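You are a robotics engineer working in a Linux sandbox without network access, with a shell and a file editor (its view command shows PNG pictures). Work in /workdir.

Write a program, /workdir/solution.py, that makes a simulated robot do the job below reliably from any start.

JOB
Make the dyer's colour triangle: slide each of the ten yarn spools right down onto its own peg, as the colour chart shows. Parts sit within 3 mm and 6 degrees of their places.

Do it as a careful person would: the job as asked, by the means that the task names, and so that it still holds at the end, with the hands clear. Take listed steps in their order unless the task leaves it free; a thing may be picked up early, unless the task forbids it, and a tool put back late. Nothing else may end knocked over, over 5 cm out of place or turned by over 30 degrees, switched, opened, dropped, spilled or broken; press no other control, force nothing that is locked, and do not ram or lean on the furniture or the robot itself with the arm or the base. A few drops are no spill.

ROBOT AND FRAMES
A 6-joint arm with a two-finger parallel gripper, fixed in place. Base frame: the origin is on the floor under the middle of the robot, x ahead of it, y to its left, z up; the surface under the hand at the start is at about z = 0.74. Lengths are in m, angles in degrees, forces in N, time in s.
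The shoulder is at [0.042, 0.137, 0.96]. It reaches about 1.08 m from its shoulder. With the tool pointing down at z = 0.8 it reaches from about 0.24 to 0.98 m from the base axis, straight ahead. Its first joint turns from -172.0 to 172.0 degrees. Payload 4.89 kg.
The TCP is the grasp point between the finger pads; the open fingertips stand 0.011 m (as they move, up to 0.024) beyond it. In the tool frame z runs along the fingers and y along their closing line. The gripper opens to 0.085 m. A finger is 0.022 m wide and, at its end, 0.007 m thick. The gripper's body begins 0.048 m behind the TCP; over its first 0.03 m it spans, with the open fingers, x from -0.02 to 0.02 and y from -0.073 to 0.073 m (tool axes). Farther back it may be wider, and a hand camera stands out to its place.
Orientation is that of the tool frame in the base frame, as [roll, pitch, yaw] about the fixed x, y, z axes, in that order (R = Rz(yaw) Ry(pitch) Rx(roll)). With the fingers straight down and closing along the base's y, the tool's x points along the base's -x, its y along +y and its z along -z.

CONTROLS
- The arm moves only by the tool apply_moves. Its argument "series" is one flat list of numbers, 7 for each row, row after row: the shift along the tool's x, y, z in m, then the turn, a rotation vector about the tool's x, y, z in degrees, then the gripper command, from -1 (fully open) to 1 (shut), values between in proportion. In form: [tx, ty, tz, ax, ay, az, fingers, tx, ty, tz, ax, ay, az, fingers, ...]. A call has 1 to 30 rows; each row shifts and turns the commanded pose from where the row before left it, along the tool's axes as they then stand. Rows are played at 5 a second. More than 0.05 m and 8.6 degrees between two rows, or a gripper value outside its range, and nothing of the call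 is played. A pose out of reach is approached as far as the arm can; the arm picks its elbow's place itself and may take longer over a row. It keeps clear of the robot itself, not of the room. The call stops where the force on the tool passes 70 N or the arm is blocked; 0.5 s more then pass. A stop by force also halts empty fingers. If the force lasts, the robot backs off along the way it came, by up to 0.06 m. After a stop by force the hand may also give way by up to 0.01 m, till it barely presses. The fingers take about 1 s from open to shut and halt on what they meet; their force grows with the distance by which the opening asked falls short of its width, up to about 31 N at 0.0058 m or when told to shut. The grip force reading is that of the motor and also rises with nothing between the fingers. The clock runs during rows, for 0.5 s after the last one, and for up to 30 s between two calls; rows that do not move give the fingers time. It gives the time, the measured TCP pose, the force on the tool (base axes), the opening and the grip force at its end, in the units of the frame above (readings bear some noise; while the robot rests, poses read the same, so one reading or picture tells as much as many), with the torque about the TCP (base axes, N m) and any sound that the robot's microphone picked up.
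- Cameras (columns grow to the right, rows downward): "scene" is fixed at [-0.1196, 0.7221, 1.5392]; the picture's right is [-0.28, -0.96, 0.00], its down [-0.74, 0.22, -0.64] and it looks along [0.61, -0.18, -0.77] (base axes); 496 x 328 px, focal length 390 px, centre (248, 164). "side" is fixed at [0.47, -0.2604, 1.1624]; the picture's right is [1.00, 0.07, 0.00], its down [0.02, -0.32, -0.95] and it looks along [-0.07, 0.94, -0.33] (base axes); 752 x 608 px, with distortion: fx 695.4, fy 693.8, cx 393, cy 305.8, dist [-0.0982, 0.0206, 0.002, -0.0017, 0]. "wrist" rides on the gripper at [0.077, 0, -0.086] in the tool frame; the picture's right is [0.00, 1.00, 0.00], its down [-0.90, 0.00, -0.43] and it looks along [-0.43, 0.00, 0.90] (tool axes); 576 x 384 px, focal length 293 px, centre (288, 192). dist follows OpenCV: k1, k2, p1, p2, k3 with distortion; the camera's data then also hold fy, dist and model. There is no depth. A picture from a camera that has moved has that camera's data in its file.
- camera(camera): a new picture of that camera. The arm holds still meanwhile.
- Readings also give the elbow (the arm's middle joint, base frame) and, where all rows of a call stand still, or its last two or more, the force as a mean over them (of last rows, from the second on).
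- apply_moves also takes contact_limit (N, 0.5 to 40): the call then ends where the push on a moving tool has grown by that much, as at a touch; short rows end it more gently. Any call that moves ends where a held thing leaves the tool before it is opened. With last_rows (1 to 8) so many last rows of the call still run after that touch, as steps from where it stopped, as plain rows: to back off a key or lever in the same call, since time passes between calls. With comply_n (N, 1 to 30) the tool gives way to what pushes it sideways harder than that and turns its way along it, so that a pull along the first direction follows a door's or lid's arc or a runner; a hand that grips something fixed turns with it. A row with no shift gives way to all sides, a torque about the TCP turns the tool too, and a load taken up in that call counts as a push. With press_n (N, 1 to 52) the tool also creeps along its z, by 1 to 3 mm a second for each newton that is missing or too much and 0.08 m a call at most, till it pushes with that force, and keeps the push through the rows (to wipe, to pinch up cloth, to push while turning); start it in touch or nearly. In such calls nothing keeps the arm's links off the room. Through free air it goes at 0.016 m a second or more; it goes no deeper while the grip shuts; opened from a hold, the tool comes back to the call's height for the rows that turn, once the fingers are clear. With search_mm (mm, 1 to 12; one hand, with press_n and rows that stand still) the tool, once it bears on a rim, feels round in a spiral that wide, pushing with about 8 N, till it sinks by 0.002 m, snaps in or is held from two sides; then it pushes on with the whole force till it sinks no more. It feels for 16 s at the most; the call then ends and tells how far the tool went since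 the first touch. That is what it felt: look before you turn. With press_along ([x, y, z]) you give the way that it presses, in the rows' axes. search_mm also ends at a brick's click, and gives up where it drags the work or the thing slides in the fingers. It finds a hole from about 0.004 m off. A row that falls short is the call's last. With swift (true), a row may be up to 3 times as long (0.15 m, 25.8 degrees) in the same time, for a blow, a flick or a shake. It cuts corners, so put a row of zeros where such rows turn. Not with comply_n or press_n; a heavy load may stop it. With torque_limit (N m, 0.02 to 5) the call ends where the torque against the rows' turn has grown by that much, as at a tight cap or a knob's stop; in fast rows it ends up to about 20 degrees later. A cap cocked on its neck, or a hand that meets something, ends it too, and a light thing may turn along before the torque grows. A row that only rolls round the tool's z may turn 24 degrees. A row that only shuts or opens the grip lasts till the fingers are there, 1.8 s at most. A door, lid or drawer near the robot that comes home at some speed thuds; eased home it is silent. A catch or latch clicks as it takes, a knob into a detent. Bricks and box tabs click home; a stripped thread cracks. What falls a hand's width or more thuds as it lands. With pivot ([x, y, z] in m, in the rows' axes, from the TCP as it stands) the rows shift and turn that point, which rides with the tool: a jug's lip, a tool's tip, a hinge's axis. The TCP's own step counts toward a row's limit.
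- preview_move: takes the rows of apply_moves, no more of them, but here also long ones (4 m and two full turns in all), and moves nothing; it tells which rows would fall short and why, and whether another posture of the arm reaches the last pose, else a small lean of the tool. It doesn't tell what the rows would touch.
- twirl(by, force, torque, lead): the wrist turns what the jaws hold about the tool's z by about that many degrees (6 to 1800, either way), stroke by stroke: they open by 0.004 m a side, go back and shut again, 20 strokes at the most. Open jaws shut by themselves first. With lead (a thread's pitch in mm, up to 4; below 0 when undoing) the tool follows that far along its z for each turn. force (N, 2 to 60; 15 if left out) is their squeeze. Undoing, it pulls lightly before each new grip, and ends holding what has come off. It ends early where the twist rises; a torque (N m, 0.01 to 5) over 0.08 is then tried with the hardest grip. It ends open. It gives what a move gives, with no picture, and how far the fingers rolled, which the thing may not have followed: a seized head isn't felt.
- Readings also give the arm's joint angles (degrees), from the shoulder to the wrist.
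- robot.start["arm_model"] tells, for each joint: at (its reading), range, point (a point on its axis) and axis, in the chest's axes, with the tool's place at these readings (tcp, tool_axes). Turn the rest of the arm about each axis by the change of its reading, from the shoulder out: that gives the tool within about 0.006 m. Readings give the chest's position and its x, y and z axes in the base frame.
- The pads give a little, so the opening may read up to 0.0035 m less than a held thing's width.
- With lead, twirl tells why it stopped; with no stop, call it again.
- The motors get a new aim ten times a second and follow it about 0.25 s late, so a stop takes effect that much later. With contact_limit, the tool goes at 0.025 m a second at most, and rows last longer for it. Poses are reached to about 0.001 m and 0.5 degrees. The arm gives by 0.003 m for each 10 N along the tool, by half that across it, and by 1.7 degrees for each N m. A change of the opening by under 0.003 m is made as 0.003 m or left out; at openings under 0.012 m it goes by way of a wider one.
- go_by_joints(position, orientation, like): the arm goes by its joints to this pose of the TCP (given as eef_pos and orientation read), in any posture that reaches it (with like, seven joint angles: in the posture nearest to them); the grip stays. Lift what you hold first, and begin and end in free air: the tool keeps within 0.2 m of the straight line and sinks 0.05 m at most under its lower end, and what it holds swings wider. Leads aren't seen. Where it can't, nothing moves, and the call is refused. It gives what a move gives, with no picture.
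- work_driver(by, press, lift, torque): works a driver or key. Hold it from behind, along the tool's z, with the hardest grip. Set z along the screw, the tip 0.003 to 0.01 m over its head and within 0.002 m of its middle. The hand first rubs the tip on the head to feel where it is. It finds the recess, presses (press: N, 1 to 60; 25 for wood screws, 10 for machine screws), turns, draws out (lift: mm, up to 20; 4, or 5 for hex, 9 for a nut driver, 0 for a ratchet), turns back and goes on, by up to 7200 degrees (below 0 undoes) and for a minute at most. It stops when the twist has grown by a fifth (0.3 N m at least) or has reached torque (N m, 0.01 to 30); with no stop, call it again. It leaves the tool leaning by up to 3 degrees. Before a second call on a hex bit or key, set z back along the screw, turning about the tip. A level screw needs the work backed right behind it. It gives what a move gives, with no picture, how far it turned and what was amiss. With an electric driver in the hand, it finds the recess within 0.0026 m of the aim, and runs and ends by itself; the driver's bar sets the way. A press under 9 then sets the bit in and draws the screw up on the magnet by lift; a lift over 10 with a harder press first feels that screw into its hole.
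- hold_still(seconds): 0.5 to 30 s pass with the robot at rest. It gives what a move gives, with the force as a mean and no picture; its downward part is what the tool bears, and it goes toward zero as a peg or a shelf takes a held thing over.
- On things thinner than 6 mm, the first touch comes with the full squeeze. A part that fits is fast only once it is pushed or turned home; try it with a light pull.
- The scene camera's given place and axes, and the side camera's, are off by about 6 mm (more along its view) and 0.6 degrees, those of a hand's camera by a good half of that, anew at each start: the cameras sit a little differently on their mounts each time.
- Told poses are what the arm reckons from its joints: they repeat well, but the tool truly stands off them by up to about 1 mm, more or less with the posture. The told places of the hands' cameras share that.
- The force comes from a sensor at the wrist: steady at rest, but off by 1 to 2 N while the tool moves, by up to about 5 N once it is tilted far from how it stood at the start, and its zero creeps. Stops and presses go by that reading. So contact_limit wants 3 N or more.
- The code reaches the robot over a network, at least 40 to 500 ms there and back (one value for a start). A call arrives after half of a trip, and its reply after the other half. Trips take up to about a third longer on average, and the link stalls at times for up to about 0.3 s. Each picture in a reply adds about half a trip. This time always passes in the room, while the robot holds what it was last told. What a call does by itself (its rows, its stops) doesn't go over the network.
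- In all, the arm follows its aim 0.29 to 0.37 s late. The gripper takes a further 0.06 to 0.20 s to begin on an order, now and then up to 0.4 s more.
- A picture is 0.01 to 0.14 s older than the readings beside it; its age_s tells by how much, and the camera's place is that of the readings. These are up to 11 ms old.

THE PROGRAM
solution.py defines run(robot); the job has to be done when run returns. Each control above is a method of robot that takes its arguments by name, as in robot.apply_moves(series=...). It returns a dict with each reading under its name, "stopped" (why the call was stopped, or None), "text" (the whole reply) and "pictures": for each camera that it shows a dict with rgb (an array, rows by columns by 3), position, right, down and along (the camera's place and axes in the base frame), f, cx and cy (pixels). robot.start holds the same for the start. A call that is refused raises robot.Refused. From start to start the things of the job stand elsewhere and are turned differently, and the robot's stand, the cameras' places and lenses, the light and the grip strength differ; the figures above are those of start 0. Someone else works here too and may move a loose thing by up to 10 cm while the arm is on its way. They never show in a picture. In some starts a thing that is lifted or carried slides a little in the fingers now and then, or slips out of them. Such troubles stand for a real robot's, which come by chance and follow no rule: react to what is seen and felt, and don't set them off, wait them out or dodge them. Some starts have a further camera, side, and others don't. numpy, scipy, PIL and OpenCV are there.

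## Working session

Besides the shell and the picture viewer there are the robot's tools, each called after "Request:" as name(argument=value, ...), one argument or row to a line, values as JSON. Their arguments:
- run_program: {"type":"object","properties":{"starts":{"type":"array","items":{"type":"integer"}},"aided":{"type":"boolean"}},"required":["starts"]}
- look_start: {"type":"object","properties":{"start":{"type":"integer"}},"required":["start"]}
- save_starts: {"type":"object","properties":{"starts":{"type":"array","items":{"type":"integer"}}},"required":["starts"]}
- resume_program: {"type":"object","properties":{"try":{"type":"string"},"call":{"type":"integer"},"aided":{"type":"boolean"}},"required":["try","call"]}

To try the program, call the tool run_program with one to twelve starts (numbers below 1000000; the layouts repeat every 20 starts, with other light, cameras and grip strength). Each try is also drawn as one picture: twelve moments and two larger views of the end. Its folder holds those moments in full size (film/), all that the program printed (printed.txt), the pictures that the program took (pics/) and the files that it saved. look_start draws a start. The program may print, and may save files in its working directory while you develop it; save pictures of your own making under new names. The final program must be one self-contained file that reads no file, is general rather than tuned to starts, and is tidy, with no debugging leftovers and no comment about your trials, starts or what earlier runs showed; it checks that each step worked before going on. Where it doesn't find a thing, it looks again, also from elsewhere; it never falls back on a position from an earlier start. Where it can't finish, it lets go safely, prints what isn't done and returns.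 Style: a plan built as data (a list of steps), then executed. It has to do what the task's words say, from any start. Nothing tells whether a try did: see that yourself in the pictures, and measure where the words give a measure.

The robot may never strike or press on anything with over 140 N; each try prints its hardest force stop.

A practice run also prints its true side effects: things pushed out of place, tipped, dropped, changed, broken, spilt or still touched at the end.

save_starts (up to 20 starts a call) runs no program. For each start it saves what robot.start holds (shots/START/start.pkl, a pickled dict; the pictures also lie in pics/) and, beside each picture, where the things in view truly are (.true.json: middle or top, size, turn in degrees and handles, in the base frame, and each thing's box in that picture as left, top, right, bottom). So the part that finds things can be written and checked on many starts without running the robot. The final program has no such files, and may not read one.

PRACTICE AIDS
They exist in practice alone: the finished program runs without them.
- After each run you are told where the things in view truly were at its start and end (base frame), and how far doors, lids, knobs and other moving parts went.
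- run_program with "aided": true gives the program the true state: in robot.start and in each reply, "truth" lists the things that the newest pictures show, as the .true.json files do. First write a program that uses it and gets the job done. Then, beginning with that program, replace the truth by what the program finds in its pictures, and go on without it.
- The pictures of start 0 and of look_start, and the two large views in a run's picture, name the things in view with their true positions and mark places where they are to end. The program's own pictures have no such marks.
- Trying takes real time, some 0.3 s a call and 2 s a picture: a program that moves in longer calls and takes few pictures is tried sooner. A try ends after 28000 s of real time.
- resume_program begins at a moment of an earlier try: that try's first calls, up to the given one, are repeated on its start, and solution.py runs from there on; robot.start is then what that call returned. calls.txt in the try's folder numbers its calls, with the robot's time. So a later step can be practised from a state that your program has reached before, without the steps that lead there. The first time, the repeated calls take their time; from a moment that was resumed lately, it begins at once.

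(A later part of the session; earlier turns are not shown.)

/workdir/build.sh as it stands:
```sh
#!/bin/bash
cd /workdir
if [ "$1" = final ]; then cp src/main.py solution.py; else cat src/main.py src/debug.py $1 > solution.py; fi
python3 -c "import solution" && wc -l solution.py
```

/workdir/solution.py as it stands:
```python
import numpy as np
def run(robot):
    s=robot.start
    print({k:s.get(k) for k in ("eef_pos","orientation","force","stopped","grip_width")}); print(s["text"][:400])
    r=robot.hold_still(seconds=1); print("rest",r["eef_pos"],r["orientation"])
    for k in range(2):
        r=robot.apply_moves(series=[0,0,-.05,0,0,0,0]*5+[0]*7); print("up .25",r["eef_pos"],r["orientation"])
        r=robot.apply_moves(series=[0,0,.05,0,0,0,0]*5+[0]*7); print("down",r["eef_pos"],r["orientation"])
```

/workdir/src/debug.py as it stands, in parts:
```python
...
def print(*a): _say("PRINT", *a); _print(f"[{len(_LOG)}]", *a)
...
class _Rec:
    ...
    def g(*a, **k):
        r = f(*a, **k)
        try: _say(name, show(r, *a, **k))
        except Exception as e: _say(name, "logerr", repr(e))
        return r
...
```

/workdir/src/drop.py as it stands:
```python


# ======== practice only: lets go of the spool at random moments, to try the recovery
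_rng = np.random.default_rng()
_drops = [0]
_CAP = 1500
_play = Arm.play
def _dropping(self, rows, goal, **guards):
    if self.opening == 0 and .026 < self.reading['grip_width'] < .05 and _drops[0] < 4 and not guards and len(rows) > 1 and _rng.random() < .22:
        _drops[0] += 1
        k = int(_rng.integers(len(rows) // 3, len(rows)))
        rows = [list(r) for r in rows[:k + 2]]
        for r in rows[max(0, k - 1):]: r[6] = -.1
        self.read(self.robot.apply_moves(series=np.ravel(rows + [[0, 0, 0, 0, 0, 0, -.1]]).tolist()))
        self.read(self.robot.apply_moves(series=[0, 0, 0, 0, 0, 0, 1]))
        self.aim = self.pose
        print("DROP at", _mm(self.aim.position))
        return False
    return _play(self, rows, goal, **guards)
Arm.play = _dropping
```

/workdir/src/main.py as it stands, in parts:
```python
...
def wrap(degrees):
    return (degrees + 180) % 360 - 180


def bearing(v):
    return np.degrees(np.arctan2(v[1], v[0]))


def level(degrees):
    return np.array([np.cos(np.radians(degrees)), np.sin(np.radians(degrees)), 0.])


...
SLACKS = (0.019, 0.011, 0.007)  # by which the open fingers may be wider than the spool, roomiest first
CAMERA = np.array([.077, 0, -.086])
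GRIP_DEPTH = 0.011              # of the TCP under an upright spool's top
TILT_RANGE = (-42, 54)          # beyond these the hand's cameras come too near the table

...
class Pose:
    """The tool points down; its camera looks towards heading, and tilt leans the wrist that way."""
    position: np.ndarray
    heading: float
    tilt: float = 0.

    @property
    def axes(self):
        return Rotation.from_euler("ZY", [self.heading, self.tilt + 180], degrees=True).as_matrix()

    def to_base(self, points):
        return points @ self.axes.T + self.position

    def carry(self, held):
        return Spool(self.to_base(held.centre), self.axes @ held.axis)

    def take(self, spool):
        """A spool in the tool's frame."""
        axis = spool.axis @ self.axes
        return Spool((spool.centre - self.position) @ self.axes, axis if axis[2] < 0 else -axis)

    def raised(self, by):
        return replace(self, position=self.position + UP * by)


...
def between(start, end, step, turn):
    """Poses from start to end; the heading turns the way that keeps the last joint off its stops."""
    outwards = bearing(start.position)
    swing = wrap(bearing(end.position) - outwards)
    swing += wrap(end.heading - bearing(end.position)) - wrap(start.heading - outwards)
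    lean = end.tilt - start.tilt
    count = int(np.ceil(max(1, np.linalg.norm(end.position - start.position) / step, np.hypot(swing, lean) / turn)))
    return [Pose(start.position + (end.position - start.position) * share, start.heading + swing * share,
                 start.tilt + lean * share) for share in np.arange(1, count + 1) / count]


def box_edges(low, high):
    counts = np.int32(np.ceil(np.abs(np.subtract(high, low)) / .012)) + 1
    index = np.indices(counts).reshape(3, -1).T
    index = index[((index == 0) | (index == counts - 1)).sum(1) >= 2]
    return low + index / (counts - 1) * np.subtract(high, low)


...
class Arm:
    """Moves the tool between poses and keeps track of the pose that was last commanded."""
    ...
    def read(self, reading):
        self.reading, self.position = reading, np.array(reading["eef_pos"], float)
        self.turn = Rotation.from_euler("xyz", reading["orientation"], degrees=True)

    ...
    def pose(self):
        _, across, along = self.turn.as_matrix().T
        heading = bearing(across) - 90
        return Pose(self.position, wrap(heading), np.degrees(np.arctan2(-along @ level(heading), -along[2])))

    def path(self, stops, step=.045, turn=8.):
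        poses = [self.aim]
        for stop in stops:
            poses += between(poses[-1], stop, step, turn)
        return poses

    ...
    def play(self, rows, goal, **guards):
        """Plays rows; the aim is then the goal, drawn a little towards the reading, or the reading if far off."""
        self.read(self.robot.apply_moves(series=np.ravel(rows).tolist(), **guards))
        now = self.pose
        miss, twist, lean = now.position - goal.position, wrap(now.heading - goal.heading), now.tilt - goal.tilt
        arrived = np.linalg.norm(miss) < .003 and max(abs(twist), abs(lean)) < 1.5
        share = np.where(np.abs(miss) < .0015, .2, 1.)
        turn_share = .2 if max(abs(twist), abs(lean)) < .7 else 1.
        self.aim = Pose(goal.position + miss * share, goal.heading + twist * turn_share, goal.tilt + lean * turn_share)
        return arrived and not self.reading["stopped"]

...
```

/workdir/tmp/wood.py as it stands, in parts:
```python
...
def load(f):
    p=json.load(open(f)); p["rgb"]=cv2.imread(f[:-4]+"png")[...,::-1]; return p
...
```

```bash
cd /workdir && python3 - <<'EOF'
s=open('src/main.py').read()
def sub(a,b):
    global s
    assert s.count(a)==1,(s.count(a),a)
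    s=s.replace(a,b)
sub('''    """The tool points down; its camera looks towards heading, and tilt leans the wrist that way."""
    position: np.ndarray
    heading: float
    tilt: float = 0.

    @property
    def axes(self):
        return Rotation.from_euler("ZY", [self.heading, self.tilt + 180], degrees=True).as_matrix()
''','''    """The tool points down; its camera looks towards heading, and tilt leans the wrist that way.
    Roll, a sideways lean, is never wanted: each move takes it out."""
    position: np.ndarray
    heading: float
    tilt: float = 0.
    roll: float = 0.

    @property
    def angles(self):
        return np.array([self.heading, self.tilt, self.roll])

    @property
    def axes(self):
        return Rotation.from_euler("ZYX", self.angles, degrees=True).as_matrix() @ POINTING_DOWN
''')
sub('''CAMERA = np.array([.077, 0, -.086])
''','''CAMERA = np.array([.077, 0, -.086])
POINTING_DOWN = np.diag([-1., 1., -1.])
''')
sub('''        _, across, along = self.turn.as_matrix().T
        heading = bearing(across) - 90
        return Pose(self.position, wrap(heading), np.degrees(np.arctan2(-along @ level(heading), -along[2])))
''','''        turn = self.turn * Rotation.from_matrix(POINTING_DOWN)
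        return Pose(self.position, *turn.as_euler("ZYX", degrees=True))
''')
sub('''        miss, twist, lean = now.position - goal.position, wrap(now.heading - goal.heading), now.tilt - goal.tilt
        arrived = np.linalg.norm(miss) < .003 and max(abs(twist), abs(lean)) < 1.5
        share = np.where(np.abs(miss) < .0015, .2, 1.)
        turn_share = .2 if max(abs(twist), abs(lean)) < .7 else 1.
        self.aim = Pose(goal.position + miss * share, goal.heading + twist * turn_share, goal.tilt + lean * turn_share)
''','''        miss, askew = now.position - goal.position, wrap(now.angles - goal.angles)
        travelled = sum(np.linalg.norm(row[:3]) for row in rows)
        arrived = np.linalg.norm(miss) < .003 + .01 * travelled and np.abs(askew).max() < 1.5
        share = np.where(np.abs(miss) < .0015, .2, 1.)
        turn_share = .2 if np.abs(askew).max() < .7 else 1.
        self.aim = Pose(goal.position + miss * share, *(goal.angles + askew * turn_share))
''')
open('src/main.py','w').write(s)
EOF
./build.sh && python3 - <<'EOF'
import sys; sys.path.insert(0,'/workdir'); sys.path.insert(0,'/workdir/tmp')
import numpy as np, solution as N, final_v8 as O
from scipy.spatial.transform import Rotation as R
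rng=np.random.default_rng(0); w=0
for _ in range(500):
    h,t,r=rng.uniform(-180,180),rng.uniform(-42,54),rng.uniform(-2,2)
    w=max(w,abs(N.Pose(np.zeros(3),h,t).axes-O.Pose(np.zeros(3),h,t).axes).max())
    a=N.Arm.__new__(N.Arm); a.position=np.zeros(3); a.turn=R.from_matrix(N.Pose(a.position,h,t,r).axes); a.opening=.05
    w=max(w,abs(N.wrap(a.pose.angles-[h,t,r])).max())
    a.aim=N.Pose(np.array([.5,.1,.9]),h,t,r); g=N.Pose(np.array([.6,.3,.8]),rng.uniform(-90,90),rng.uniform(-42,54))
    rows=np.array(a.rows(a.path([g]))); p,M=a.aim.position.copy(),a.aim.axes
    for row in rows: p+=M@row[:3]; M=M@R.from_rotvec(row[3:6],degrees=True).as_matrix()
    w=max(w,abs(p-g.position).max(),abs(M-g.axes).max()); assert np.linalg.norm(rows[:,3:6],axis=1).max()<8.6
print(w)
EOF
grep -n "Pose(" src/main.py
```

```text
1515 solution.py
600:    return Pose(target - Pose(target, heading, tilt).axes @ local, heading, tilt)
646:    return [Pose(start.position + (end.position - start.position) * share, start.heading + swing * share,
705:        return Pose(self.position, *turn.as_euler("ZYX", degrees=True))
735:        self.aim = Pose(goal.position + miss * share, *(goal.angles + askew * turn_share))
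1106:                yield Pose(spool.top - UP * GRIP_DEPTH, heading, tilt), costTraceback (most recent call last):
  File "<stdin>", line 13, in <module>
AssertionError
```

```bash
cd /workdir && python3 - <<'EOF'
s=open('src/main.py').read()
a=s.index("    lean = end.tilt - start.tilt\n"); b=s.index("def box_edges")
print(s[a:b])
s=s[:a]+'''    shift, change = end.position - start.position, np.array([swing, end.tilt - start.tilt, -start.roll])
    turned = np.hypot(*change[:2]) + abs(start.roll)
    count = int(np.ceil(max(1, np.linalg.norm(shift) / step, turned / turn)))
    return [Pose(start.position + shift * share, *(start.angles + change * share))
            for share in np.arange(1, count + 1) / count]


'''+s[b:]
open('src/main.py','w').write(s)
EOF
./build.sh && python3 - <<'EOF'
import sys; sys.path.insert(0,'/workdir'); sys.path.insert(0,'/workdir/tmp')
import numpy as np, solution as N, final_v8 as O
from scipy.spatial.transform import Rotation as R
rng=np.random.default_rng(0); w=0; mx=0
for _ in range(1500):
    h,t,r=rng.uniform(-180,180),rng.uniform(-42,54),rng.uniform(-4,4)
    w=max(w,abs(N.Pose(np.zeros(3),h,t).axes-O.Pose(np.zeros(3),h,t).axes).max())
    a=N.Arm.__new__(N.Arm); a.position=np.zeros(3); a.turn=R.from_matrix(N.Pose(a.position,h,t,r).axes); a.opening=.05
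    w=max(w,abs(N.wrap(a.pose.angles-[h,t,r])).max())
    a.aim=N.Pose(np.array([.5,.1,.9]),h,t,r); g=N.Pose(np.array([.6,.3,.8]),rng.uniform(-90,90),rng.uniform(-42,54))
    rows=np.array(a.rows(a.path([a.aim.raised(.05),g,g]))); p,M=a.aim.position.copy(),a.aim.axes
    for row in rows: p+=M@row[:3]; M=M@R.from_rotvec(row[3:6],degrees=True).as_matrix()
    w=max(w,abs(p-g.position).max(),abs(M-g.axes).max()); mx=max(mx,np.linalg.norm(rows[:,3:6],axis=1).max())
print(w,mx)
EOF
grep -n "between(" src/main.py
```

```text
    lean = end.tilt - start.tilt
    count = int(np.ceil(max(1, np.linalg.norm(end.position - start.position) / step, np.hypot(swing, lean) / turn)))
    return [Pose(start.position + (end.position - start.position) * share, start.heading + swing * share,
                 start.tilt + lean * share) for share in np.arange(1, count + 1) / count]



1516 solution.py
8.526512829121202e-14 7.999329048495094
639:def between(start, end, step, turn):
711:            poses += between(poses[-1], stop, step, turn)
899:            if all(self.room(pose) > .008 for pose in ends[:1] + between(*ends, .025, 12.)):
```

Request:
run_program(
  starts=[520213,50001,100003,160665],
  aided=true,
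)

```text
start 520213: the program ran to its end; ended at 315 s after 222 calls; force stops 0; side effects: none; picture: runs/029_start520213/film.png
truly, at the start (base frame, m): triangle peg board middle [0.623, 0.215, 0.776], turned -90.0 degrees; yellow yarn spool middle [0.586, -0.119, 0.772], turned -144.0 degrees; gold yarn spool middle [0.565, 0.594, 0.756], turned 178.0 degrees; green yarn spool middle [0.675, -0.07, 0.772], turned 26.0 degrees; orange yarn spool middle [0.715, 0.385, 0.772], turned -122.0 degrees; brown yarn spool middle [0.715, -0.011, 0.772], turned -155.0 degrees; teal yarn spool middle [0.614, 0.44, 0.772], turned -165.0 degrees; red yarn spool middle [0.54, 0.021, 0.772], turned 71.0 degrees; pink yarn spool middle [0.702, 0.506, 0.772], turned 180.0 degrees; purple yarn spool middle [0.52, 0.425, 0.772], turned 90.0 degrees; blue yarn spool middle [0.62, 0.01, 0.772], turned -11.0 degrees; black work board middle [0.62, 0.215, 0.744], turned -90.0 degrees; standing colour chart middle [0.89, 0.215, 0.873], turned -90.0 degrees
truly, at the end (base frame, m): triangle peg board middle [0.624, 0.215, 0.776], turned -90.0 degrees; yellow yarn spool middle [0.711, 0.216, 0.79], turned -116.0 degrees; gold yarn spool middle [0.656, 0.248, 0.79], turned 114.0 degrees; green yarn spool middle [0.656, 0.184, 0.79], turned 52.0 degrees; orange yarn spool middle [0.6, 0.279, 0.79], turned -125.0 degrees; brown yarn spool middle [0.6, 0.215, 0.79], turned -130.0 degrees; teal yarn spool middle [0.6, 0.152, 0.79], turned 174.0 degrees; red yarn spool middle [0.545, 0.311, 0.79], turned 99.0 degrees; pink yarn spool middle [0.545, 0.247, 0.79], turned 168.0 degrees; purple yarn spool middle [0.545, 0.183, 0.79], turned 69.0 degrees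; blue yarn spool middle [0.545, 0.119, 0.79], turned 1.0 degrees; black work board middle [0.62, 0.215, 0.744], turned -90.0 degrees; standing colour chart middle [0.89, 0.215, 0.873], turned -90.0 degrees
[124] place pink: the pink spool left the fingers
[222] All ten spools sit on their pegs.

start 50001: the program ran to its end; ended at 311 s after 188 calls; force stops 0; side effects: none; picture: runs/029_start50001/film.png
truly, at the start (base frame, m): triangle peg board middle [0.43, 0.522, 0.776], turned -45.0 degrees; yellow yarn spool middle [0.587, 0.308, 0.772], turned 10.0 degrees; gold yarn spool middle [0.192, 0.664, 0.772], turned 149.0 degrees; green yarn spool middle [0.678, 0.37, 0.772], turned -65.0 degrees; orange yarn spool middle [0.375, 0.707, 0.772], turned -77.0 degrees; brown yarn spool middle [0.622, 0.45, 0.772], turned 174.0 degrees; teal yarn spool middle [0.283, 0.665, 0.772], turned -151.0 degrees; red yarn spool middle [0.506, 0.301, 0.772], turned -40.0 degrees; pink yarn spool middle [0.291, 0.78, 0.772], turned -105.0 degrees; purple yarn spool middle [0.209, 0.598, 0.772], turned 135.0 degrees; blue yarn spool middle [0.548, 0.373, 0.772], turned -47.0 degrees
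truly, at the end (base frame, m): triangle peg board middle [0.43, 0.522, 0.776], turned -45.0 degrees; yellow yarn spool middle [0.492, 0.583, 0.79], turned 32.0 degrees; gold yarn spool middle [0.43, 0.566, 0.79], turned 127.0 degrees; green yarn spool middle [0.475, 0.522, 0.79], turned -46.0 degrees; orange yarn spool middle [0.368, 0.55, 0.79], turned -83.0 degrees; brown yarn spool middle [0.413, 0.505, 0.79], turned -171.0 degrees; teal yarn spool middle [0.459, 0.46, 0.79], turned -172.0 degrees; red yarn spool middle [0.306, 0.534, 0.79], turned -11.0 degrees; pink yarn spool middle [0.352, 0.489, 0.79], turned -121.0 degrees; purple yarn spool middle [0.397, 0.443, 0.79], turned 112.0 degrees; blue yarn spool middle [0.442, 0.398, 0.79], turned -39.0 degrees; black work board middle [0.428, 0.52, 0.744], turned -45.0 degrees; standing colour chart middle [0.619, 0.71, 0.873], turned -45.0 degrees
[188] All ten spools sit on their pegs.

start 100003: the program ran to its end; ended at 323 s after 209 calls; force stops 0; side effects: none; picture: runs/029_start100003/film.png
truly, at the start (base frame, m): triangle peg board middle [0.623, 0.015, 0.776], turned -90.0 degrees; yellow yarn spool middle [0.566, -0.255, 0.772], turned 64.0 degrees; gold yarn spool middle [0.541, 0.394, 0.756], turned 179.0 degrees; green yarn spool middle [0.692, -0.264, 0.772], turned 38.0 degrees; orange yarn spool middle [0.715, 0.222, 0.772], turned -143.0 degrees; brown yarn spool middle [0.712, -0.194, 0.772], turned 42.0 degrees; teal yarn spool middle [0.597, 0.214, 0.772], turned -19.0 degrees; red yarn spool middle [0.52, -0.195, 0.772], turned -85.0 degrees; pink yarn spool middle [0.64, 0.3, 0.772], turned -51.0 degrees; purple yarn spool middle [0.52, 0.225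, 0.772], turned 90.0 degrees; blue yarn spool middle [0.605, -0.173, 0.772], turned -158.0 degrees; black work board middle [0.62, 0.015, 0.744], turned -90.0 degrees; standing colour chart middle [0.89, 0.015, 0.873], turned -90.0 degrees
truly, at the end (base frame, m): triangle peg board middle [0.624, 0.015, 0.776], turned -90.0 degrees; yellow yarn spool middle [0.71, 0.015, 0.79], turned 89.0 degrees; gold yarn spool middle [0.655, 0.047, 0.79], turned 57.0 degrees; green yarn spool middle [0.655, -0.017, 0.79], turned 58.0 degrees; orange yarn spool middle [0.599, 0.079, 0.79], turned -153.0 degrees; brown yarn spool middle [0.6, 0.015, 0.79], turned 59.0 degrees; teal yarn spool middle [0.6, -0.049, 0.79], turned -43.0 degrees; red yarn spool middle [0.544, 0.111, 0.79], turned -53.0 degrees; pink yarn spool middle [0.544, 0.047, 0.79], turned -71.0 degrees; purple yarn spool middle [0.545, -0.017, 0.79], turned 65.0 degrees; blue yarn spool middle [0.544, -0.081, 0.79], turned -151.0 degrees; black work board middle [0.62, 0.015, 0.744], turned -90.0 degrees; standing colour chart middle [0.89, 0.015, 0.873], turned -90.0 degrees
[209] All ten spools sit on their pegs.

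start 160665: the program ran to its end; ended at 224 s after 190 calls; force stops 0; side effects: none; picture: runs/029_start160665/film.png
truly, at the start (base frame, m): triangle peg board middle [0.624, 0.215, 0.776], turned -90.0 degrees; yellow yarn spool middle [0.589, -0.109, 0.772], turned 69.0 degrees; gold yarn spool middle [0.565, 0.505, 0.772], turned 127.0 degrees; green yarn spool middle [0.661, -0.067, 0.772], turned 105.0 degrees; orange yarn spool middle [0.715, 0.385, 0.772], turned -122.0 degrees; brown yarn spool middle [0.717, 0.009, 0.772], turned 94.0 degrees; teal yarn spool middle [0.62, 0.42, 0.772], turned 164.0 degrees; red yarn spool middle [0.539, 0.023, 0.772], turned -68.0 degrees; pink yarn spool middle [0.705, 0.481, 0.772], turned -79.0 degrees; purple yarn spool middle [0.531, 0.414, 0.772], turned -91.0 degrees; blue yarn spool middle [0.62, 0.01, 0.772], turned -11.0 degrees; black work board middle [0.62, 0.215, 0.744], turned -90.0 degrees
truly, at the end (base frame, m): triangle peg board middle [0.624, 0.215, 0.776], turned -90.0 degrees; yellow yarn spool middle [0.711, 0.215, 0.79], turned 96.0 degrees; gold yarn spool middle [0.656, 0.247, 0.79], turned 106.0 degrees; green yarn spool middle [0.656, 0.183, 0.79], turned 126.0 degrees; orange yarn spool middle [0.601, 0.279, 0.79], turned -125.0 degrees; brown yarn spool middle [0.601, 0.216, 0.79], turned 113.0 degrees; teal yarn spool middle [0.6, 0.151, 0.79], turned 144.0 degrees; red yarn spool middle [0.545, 0.311, 0.79], turned -41.0 degrees; pink yarn spool middle [0.545, 0.247, 0.79], turned -89.0 degrees; purple yarn spool middle [0.545, 0.183, 0.79], turned -111.0 degrees; blue yarn spool middle [0.545, 0.12, 0.79], turned 1.0 degrees; black work board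 middle [0.62, 0.215, 0.744], turned -90.0 degrees; standing colour chart middle [0.89, 0.215, 0.873], turned -90.0 degrees
[190] All ten spools sit on their pegs.
```

```bash
cd /workdir && cat > tmp/miss.py <<'EOF'
import pickle,sys,glob,re,numpy as np
sys.path.insert(0,'/workdir')
from scipy.spatial.transform import Rotation as R
for d in sys.argv[1:]:
    L,st=pickle.load(open(d+'/log.pkl','rb'))
    mv=[(kw,r) for n,kw,r in L if n=='apply_moves']
    rolls=[(R.from_euler('xyz',r['orientation'],degrees=True)*R.from_matrix(np.diag([-1.,1,-1]))).as_euler('ZYX',degrees=True)[2] for kw,r in mv]
    t=open(d+'/log.txt').read()
    feet=np.array([eval(m) for m in re.findall(r"'foot', (\[.*?\])",t)])
    F=np.array([eval(m) for m in re.findall(r"'foot', \[.*?\], (\[.*?\])",t)])
    print(d,'roll rms %.2f max %.2f'%(np.sqrt(np.mean(np.square(rolls))),np.abs(rolls).max()),'foot xy rms',np.sqrt((feet[:,:2]**2).mean(0)).round(2),'side force rms',np.sqrt((F[:,:2]**2).sum(1).mean()).round(2),'BAD',t.count('BAD'),'FEEL',t.count('FEEL'),'slides',len(feet), 'guarded moves',sum('contact_limit' in kw for kw,r in mv))
EOF
python3 tmp/miss.py runs/024_start* runs/029_start*; grep -n "overlap\|take " runs/029_start100003/log.txt | tail -8; grep -n "STOP\|PRINT\|SOUND" runs/029_*/log.txt | cut -c1-220
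```

```text
runs/024_start50001 roll rms 0.13 max 0.30 foot xy rms [0.29 0.49] side force rms 0.6 BAD 0 FEEL 0 slides 10 guarded moves 21
runs/024_start563 roll rms 0.13 max 0.30 foot xy rms [0.16 0.27] side force rms 0.48 BAD 0 FEEL 0 slides 10 guarded moves 22
runs/024_start57009 roll rms 0.23 max 0.50 foot xy rms [0.4  0.46] side force rms 0.77 BAD 0 FEEL 0 slides 10 guarded moves 22
runs/024_start59017 roll rms 0.15 max 0.30 foot xy rms [0.45 0.3 ] side force rms 0.38 BAD 0 FEEL 0 slides 10 guarded moves 21
runs/029_start100003 roll rms 0.15 max 0.40 foot xy rms [0.37 0.22] side force rms 0.56 BAD 0 FEEL 0 slides 10 guarded moves 22
runs/029_start160665 roll rms 0.14 max 0.30 foot xy rms [0.25 0.11] side force rms 0.47 BAD 0 FEEL 0 slides 10 guarded moves 22
runs/029_start50001 roll rms 0.15 max 0.40 foot xy rms [0.31 0.39] side force rms 0.58 BAD 0 FEEL 0 slides 10 guarded moves 20
runs/029_start520213 roll rms 0.14 max 0.40 foot xy rms [0.26 0.27] side force rms 0.42 BAD 0 FEEL 0 slides 10 guarded moves 24
120:[152] overlap 0.92
121:[153] take ('purple', ([0.1, 0.0, 12.1], 0.0), 0.0333, 233.3)
132:[174] overlap 0.88
134:[177] overlap 0.86
135:[178] take ('gold', ([2.4, 0.0, 10.3], 54.2), 0.0339, 272.7)
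138:[186] overlap 0.93
141:[189] overlap 0.94
142:[190] take ('gold', ([0.1, 0.0, 12.1], 0.1), 0.0339, 294.2)
runs/029_start100003/log.txt:156:[209] PRINT All ten spools sit on their pegs.
runs/029_start160665/log.txt:147:[190] PRINT All ten spools sit on their pegs.
runs/029_start50001/log.txt:147:[188] PRINT All ten spools sit on their pegs.
runs/029_start520213/log.txt:96:[124] STOP stopped in row 7: the held thing left the tool; the commanded pose is now the measured one [0.6101, 0.3466, 0.8629] 0.0
runs/029_start520213/log.txt:97:[124] PRINT place pink: the pink spool left the fingers
runs/029_start520213/log.txt:168:[222] PRINT All ten spools sit on their pegs.
```

```bash
cd /workdir && ./build.sh src/drop.py
```

```text
1536 solution.py
```

Request:
run_program(
  starts=[7001,7110,7204,7316],
  aided=true,
)

```text
start 7001: the program ran to its end; ended at 392 s after 320 calls; force stops 0; side effects: none; picture: runs/030_start7001/film.png
truly, at the start (base frame, m): triangle peg board middle [0.43, 0.522, 0.776], turned -45.0 degrees; yellow yarn spool middle [0.587, 0.308, 0.772], turned 10.0 degrees; gold yarn spool middle [0.192, 0.664, 0.772], turned 149.0 degrees; green yarn spool middle [0.678, 0.37, 0.772], turned -65.0 degrees; orange yarn spool middle [0.375, 0.707, 0.772], turned -77.0 degrees; brown yarn spool middle [0.622, 0.45, 0.772], turned 174.0 degrees; teal yarn spool middle [0.283, 0.665, 0.772], turned -151.0 degrees; red yarn spool middle [0.506, 0.301, 0.772], turned -40.0 degrees; pink yarn spool middle [0.291, 0.78, 0.772], turned -106.0 degrees; purple yarn spool middle [0.209, 0.598, 0.772], turned 135.0 degrees; blue yarn spool middle [0.548, 0.373, 0.772], turned -48.0 degrees; black work board middle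 [0.428, 0.52, 0.744], turned -45.0 degrees
truly, at the end (base frame, m): triangle peg board middle [0.43, 0.524, 0.776], turned -45.0 degrees; yellow yarn spool middle [0.492, 0.586, 0.79], turned 151.0 degrees; gold yarn spool middle [0.429, 0.569, 0.79], turned 127.0 degrees; green yarn spool middle [0.475, 0.524, 0.79], turned 78.0 degrees; orange yarn spool middle [0.368, 0.552, 0.79], turned -101.0 degrees; brown yarn spool middle [0.414, 0.507, 0.79], turned -171.0 degrees; teal yarn spool middle [0.459, 0.462, 0.79], turned -172.0 degrees; red yarn spool middle [0.306, 0.535, 0.79], turned -11.0 degrees; pink yarn spool middle [0.351, 0.49, 0.79], turned -121.0 degrees; purple yarn spool middle [0.397, 0.445, 0.79], turned 113.0 degrees; blue yarn spool middle [0.443, 0.4, 0.79], turned -39.0 degrees; black work board middle [0.428, 0.52, 0.744], turned -45.0 degrees; standing colour chart middle [0.619, 0.71, 0.873], turned -45.0 degrees
[30] DROP at [490.9, 584.0, 848.2]
[30] place yellow: the yellow spool left the fingers
[98] DROP at [474.4, 521.3, 847.3]
[98] place green: the green spool left the fingers
[141] DROP at [627.2, 324.5, 862.0]
[141] place green: the green spool left the fingers
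[191] DROP at [373.4, 597.6, 862.6]
[191] place orange: the orange spool left the fingers
[320] All ten spools sit on their pegs.

start 7110: the program ran to its end; ended at 520 s after 401 calls; force stops 0; side effects: none; picture: runs/030_start7110/film.png
truly, at the start (base frame, m): triangle peg board middle [0.623, 0.015, 0.776], turned -90.0 degrees; yellow yarn spool middle [0.575, -0.277, 0.772], turned -67.0 degrees; gold yarn spool middle [0.516, 0.433, 0.763], turned 51.0 degrees; green yarn spool middle [0.675, -0.27, 0.772], turned 26.0 degrees; orange yarn spool middle [0.704, 0.228, 0.772], turned 56.0 degrees; brown yarn spool middle [0.715, -0.155, 0.772], turned 63.0 degrees; teal yarn spool middle [0.62, 0.22, 0.772], turned 164.0 degrees; red yarn spool middle [0.523, -0.178, 0.772], turned 111.0 degrees; pink yarn spool middle [0.675, 0.3, 0.772], turned -159.0 degrees; purple yarn spool middle [0.52, 0.225, 0.772], turned 90.0 degrees; blue yarn spool middle [0.649, -0.186, 0.772], turned 71.0 degrees; black work board middle [0.62, 0.015, 0.744], turned -90.0 degrees; standing colour chart middle [0.89, 0.015, 0.873], turned -90.0 degrees
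truly, at the end (base frame, m): triangle peg board middle [0.625, 0.015, 0.776], turned -90.0 degrees; yellow yarn spool middle [0.712, 0.015, 0.79], turned -41.0 degrees; gold yarn spool middle [0.656, 0.047, 0.79], turned -160.0 degrees; green yarn spool middle [0.657, -0.017, 0.79], turned 46.0 degrees; orange yarn spool middle [0.601, 0.079, 0.79], turned 45.0 degrees; brown yarn spool middle [0.601, 0.015, 0.79], turned 76.0 degrees; teal yarn spool middle [0.601, -0.048, 0.79], turned 79.0 degrees; red yarn spool middle [0.546, 0.111, 0.79], turned 142.0 degrees; pink yarn spool middle [0.546, 0.048, 0.79], turned -176.0 degrees; purple yarn spool middle [0.546, -0.017, 0.79], turned 65.0 degrees; blue yarn spool middle [0.546, -0.081, 0.79], turned 153.0 degrees; black work board middle [0.62, 0.015, 0.744], turned -90.0 degrees; standing colour chart middle [0.89, 0.015, 0.873], turned -90.0 degrees
[46] DROP at [655.2, 47.7, 851.2]
[46] place gold: the gold spool left the fingers
[65] place gold: the gold spool was not between the fingers
[84] place gold: the gold spool was not between the fingers
[139] DROP at [624.4, 199.6, 862.3]
[139] place gold: the gold spool left the fingers
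[179] place teal: the teal spool was not between the fingers
[242] DROP at [546.5, -80.8, 848.3]
[242] place blue: the blue spool left the fingers
[286] DROP at [652.7, -146.7, 790.2]
[286] place blue: the arm did not arrive (it fell short)
[401] All ten spools sit on their pegs.

start 7204: the program ran to its end; ended at 456 s after 312 calls; force stops 0; side effects: none; picture: runs/030_start7204/film.png
truly, at the start (base frame, m): triangle peg board middle [0.489, 0.443, 0.776], turned -124.0 degrees; yellow yarn spool middle [0.665, 0.205, 0.772], turned -3.0 degrees; gold yarn spool middle [0.231, 0.598, 0.772], turned 85.0 degrees; green yarn spool middle [0.704, 0.269, 0.772], turned -116.0 degrees; orange yarn spool middle [0.415, 0.692, 0.772], turned 78.0 degrees; brown yarn spool middle [0.757, 0.387, 0.772], turned 20.0 degrees; teal yarn spool middle [0.354, 0.594, 0.772], turned -151.0 degrees; red yarn spool middle [0.576, 0.23, 0.772], turned -40.0 degrees; pink yarn spool middle [0.354, 0.726, 0.772], turned -15.0 degrees; purple yarn spool middle [0.279, 0.527, 0.772], turned 135.0 degrees; blue yarn spool middle [0.626, 0.284, 0.772], turned 147.0 degrees; black work board middle [0.499, 0.449, 0.744], turned -45.0 degrees
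truly, at the end (base frame, m): triangle peg board middle [0.489, 0.443, 0.776], turned -124.0 degrees; yellow yarn spool middle [0.561, 0.394, 0.79], turned 47.0 degrees; gold yarn spool middle [0.533, 0.452, 0.79], turned 57.0 degrees; green yarn spool middle [0.496, 0.399, 0.79], turned 39.0 degrees; orange yarn spool middle [0.505, 0.509, 0.79], turned 64.0 degrees; brown yarn spool middle [0.468, 0.457, 0.79], turned 38.0 degrees; teal yarn spool middle [0.433, 0.404, 0.79], turned -173.0 degrees; red yarn spool middle [0.476, 0.567, 0.79], turned -72.0 degrees; pink yarn spool middle [0.44, 0.514, 0.79], turned -29.0 degrees; purple yarn spool middle [0.404, 0.461, 0.79], turned 121.0 degrees; blue yarn spool middle [0.369, 0.408, 0.79], turned 171.0 degrees; black work board middle [0.499, 0.449, 0.744], turned -45.0 degrees; standing colour chart middle [0.687, 0.648, 0.873], turned -44.0 degrees
[26] place red: the red spool was not between the fingers
[87] DROP at [569.7, 400.0, 863.4]
[87] place yellow: the yellow spool left the fingers
[148] DROP at [505.7, 405.4, 864.5]
[148] place green: the green spool left the fingers
[191] DROP at [518.7, 294.0, 862.6]
[191] place green: the green spool left the fingers
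[213] DROP at [486.5, 296.4, 861.9]
[213] place green: the green spool left the fingers
[312] All ten spools sit on their pegs.

start 7316: the program ran to its end; ended at 353 s after 289 calls; force stops 0; side effects: none; picture: runs/030_start7316/film.png
truly, at the start (base frame, m): triangle peg board middle [0.572, 0.451, 0.776], turned -45.0 degrees; yellow yarn spool middle [0.727, 0.221, 0.772], turned -92.0 degrees; gold yarn spool middle [0.301, 0.631, 0.772], turned -40.0 degrees; green yarn spool middle [0.81, 0.286, 0.772], turned 71.0 degrees; orange yarn spool middle [0.478, 0.639, 0.772], turned 162.0 degrees; brown yarn spool middle [0.757, 0.396, 0.772], turned 108.0 degrees; teal yarn spool middle [0.4, 0.602, 0.772], turned -31.0 degrees; red yarn spool middle [0.647, 0.23, 0.772], turned -40.0 degrees; pink yarn spool middle [0.465, 0.711, 0.772], turned 173.0 degrees; purple yarn spool middle [0.35, 0.527, 0.772], turned 135.0 degrees; blue yarn spool middle [0.74, 0.322, 0.772], turned -11.0 degrees
truly, at the end (base frame, m): triangle peg board middle [0.572, 0.452, 0.776], turned -45.0 degrees; yellow yarn spool middle [0.633, 0.513, 0.79], turned 10.0 degrees; gold yarn spool middle [0.571, 0.497, 0.79], turned -64.0 degrees; green yarn spool middle [0.616, 0.452, 0.79], turned 88.0 degrees; orange yarn spool middle [0.51, 0.48, 0.79], turned 152.0 degrees; brown yarn spool middle [0.555, 0.435, 0.79], turned 118.0 degrees; teal yarn spool middle [0.6, 0.389, 0.79], turned 28.0 degrees; red yarn spool middle [0.448, 0.463, 0.79], turned -14.0 degrees; pink yarn spool middle [0.493, 0.418, 0.79], turned 156.0 degrees; purple yarn spool middle [0.538, 0.373, 0.79], turned 113.0 degrees; blue yarn spool middle [0.584, 0.327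, 0.79], turned -5.0 degrees; black work board middle [0.569, 0.449, 0.744], turned -45.0 degrees; standing colour chart middle [0.76, 0.64, 0.873], turned -45.0 degrees
[30] DROP at [632.2, 513.6, 849.9]
[30] place yellow: the yellow spool left the fingers
[52] DROP at [687.4, 313.3, 862.8]
[52] place yellow: the yellow spool left the fingers
[115] DROP at [600.1, 389.8, 848.1]
[115] place teal: the teal spool left the fingers
[138] DROP at [700.4, 153.7, 785.5]
[138] place teal: the arm did not arrive (it fell short)
[289] All ten spools sit on their pegs.
```

```bash
cd /workdir && ./build.sh final && cmp solution.py src/main.py && cp src/main.py tmp/final_v9.py && awk 'length>120' solution.py | wc -l && grep -nE "open\(|pickle|truth|_say|DROP|imwrite" solution.py; python3 -m pyflakes solution.py 2>&1 | head -3; diff tmp/final_v7.py solution.py
```

```text
1450 solution.py
0
python3.13: No module named pyflakes
199c199
<         shaded_brown = (value < 40) & (np.abs(hue - 26) < 8)
---
>         shaded_brown = (value < 40) & (np.abs(hue - 26) < 8) & (saturation < .83)
556a557
> POINTING_DOWN = np.diag([-1., 1., -1.])
567c568,569
<     """The tool points down; its camera looks towards heading, and tilt leans the wrist that way."""
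---
>     """The tool points down; its camera looks towards heading, and tilt leans the wrist that way.
>     Roll, a sideways lean, is never wanted: each move takes it out."""
570a573,577
>     roll: float = 0.
> 
>     @property
>     def angles(self):
>         return np.array([self.heading, self.tilt, self.roll])
574c581
<         return Rotation.from_euler("ZY", [self.heading, self.tilt + 180], degrees=True).as_matrix()
---
>         return Rotation.from_euler("ZYX", self.angles, degrees=True).as_matrix() @ POINTING_DOWN
637,640c644,648
<     lean = end.tilt - start.tilt
<     count = int(np.ceil(max(1, np.linalg.norm(end.position - start.position) / step, np.hypot(swing, lean) / turn)))
<     return [Pose(start.position + (end.position - start.position) * share, start.heading + swing * share,
<                  start.tilt + lean * share) for share in np.arange(1, count + 1) / count]
---
>     shift, change = end.position - start.position, np.array([swing, end.tilt - start.tilt, -start.roll])
>     turned = np.hypot(*change[:2]) + abs(start.roll)
>     count = int(np.ceil(max(1, np.linalg.norm(shift) / step, turned / turn)))
>     return [Pose(start.position + shift * share, *(start.angles + change * share))
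>             for share in np.arange(1, count + 1) / count]
697,699c705,706
<         _, across, along = self.turn.as_matrix().T
<         heading = bearing(across) - 90
<         return Pose(self.position, wrap(heading), np.degrees(np.arctan2(-along @ level(heading), -along[2])))
---
>         turn = self.turn * Rotation.from_matrix(POINTING_DOWN)
>         return Pose(self.position, *turn.as_euler("ZYX", degrees=True))
724,725c731,733
<         miss, twist, lean = now.position - goal.position, wrap(now.heading - goal.heading), now.tilt - goal.tilt
<         arrived = np.linalg.norm(miss) < .003 and max(abs(twist), abs(lean)) < 1.5
---
>         miss, askew = now.position - goal.position, wrap(now.angles - goal.angles)
>         travelled = sum(np.linalg.norm(row[:3]) for row in rows)
>         arrived = np.linalg.norm(miss) < .003 + .01 * travelled and np.abs(askew).max() < 1.5
727,728c735,736
<         turn_share = .2 if max(abs(twist), abs(lean)) < .7 else 1.
<         self.aim = Pose(goal.position + miss * share, goal.heading + twist * turn_share, goal.tilt + lean * turn_share)
---
>         turn_share = .2 if np.abs(askew).max() < .7 else 1.
>         self.aim = Pose(goal.position + miss * share, *(goal.angles + askew * turn_share))
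```

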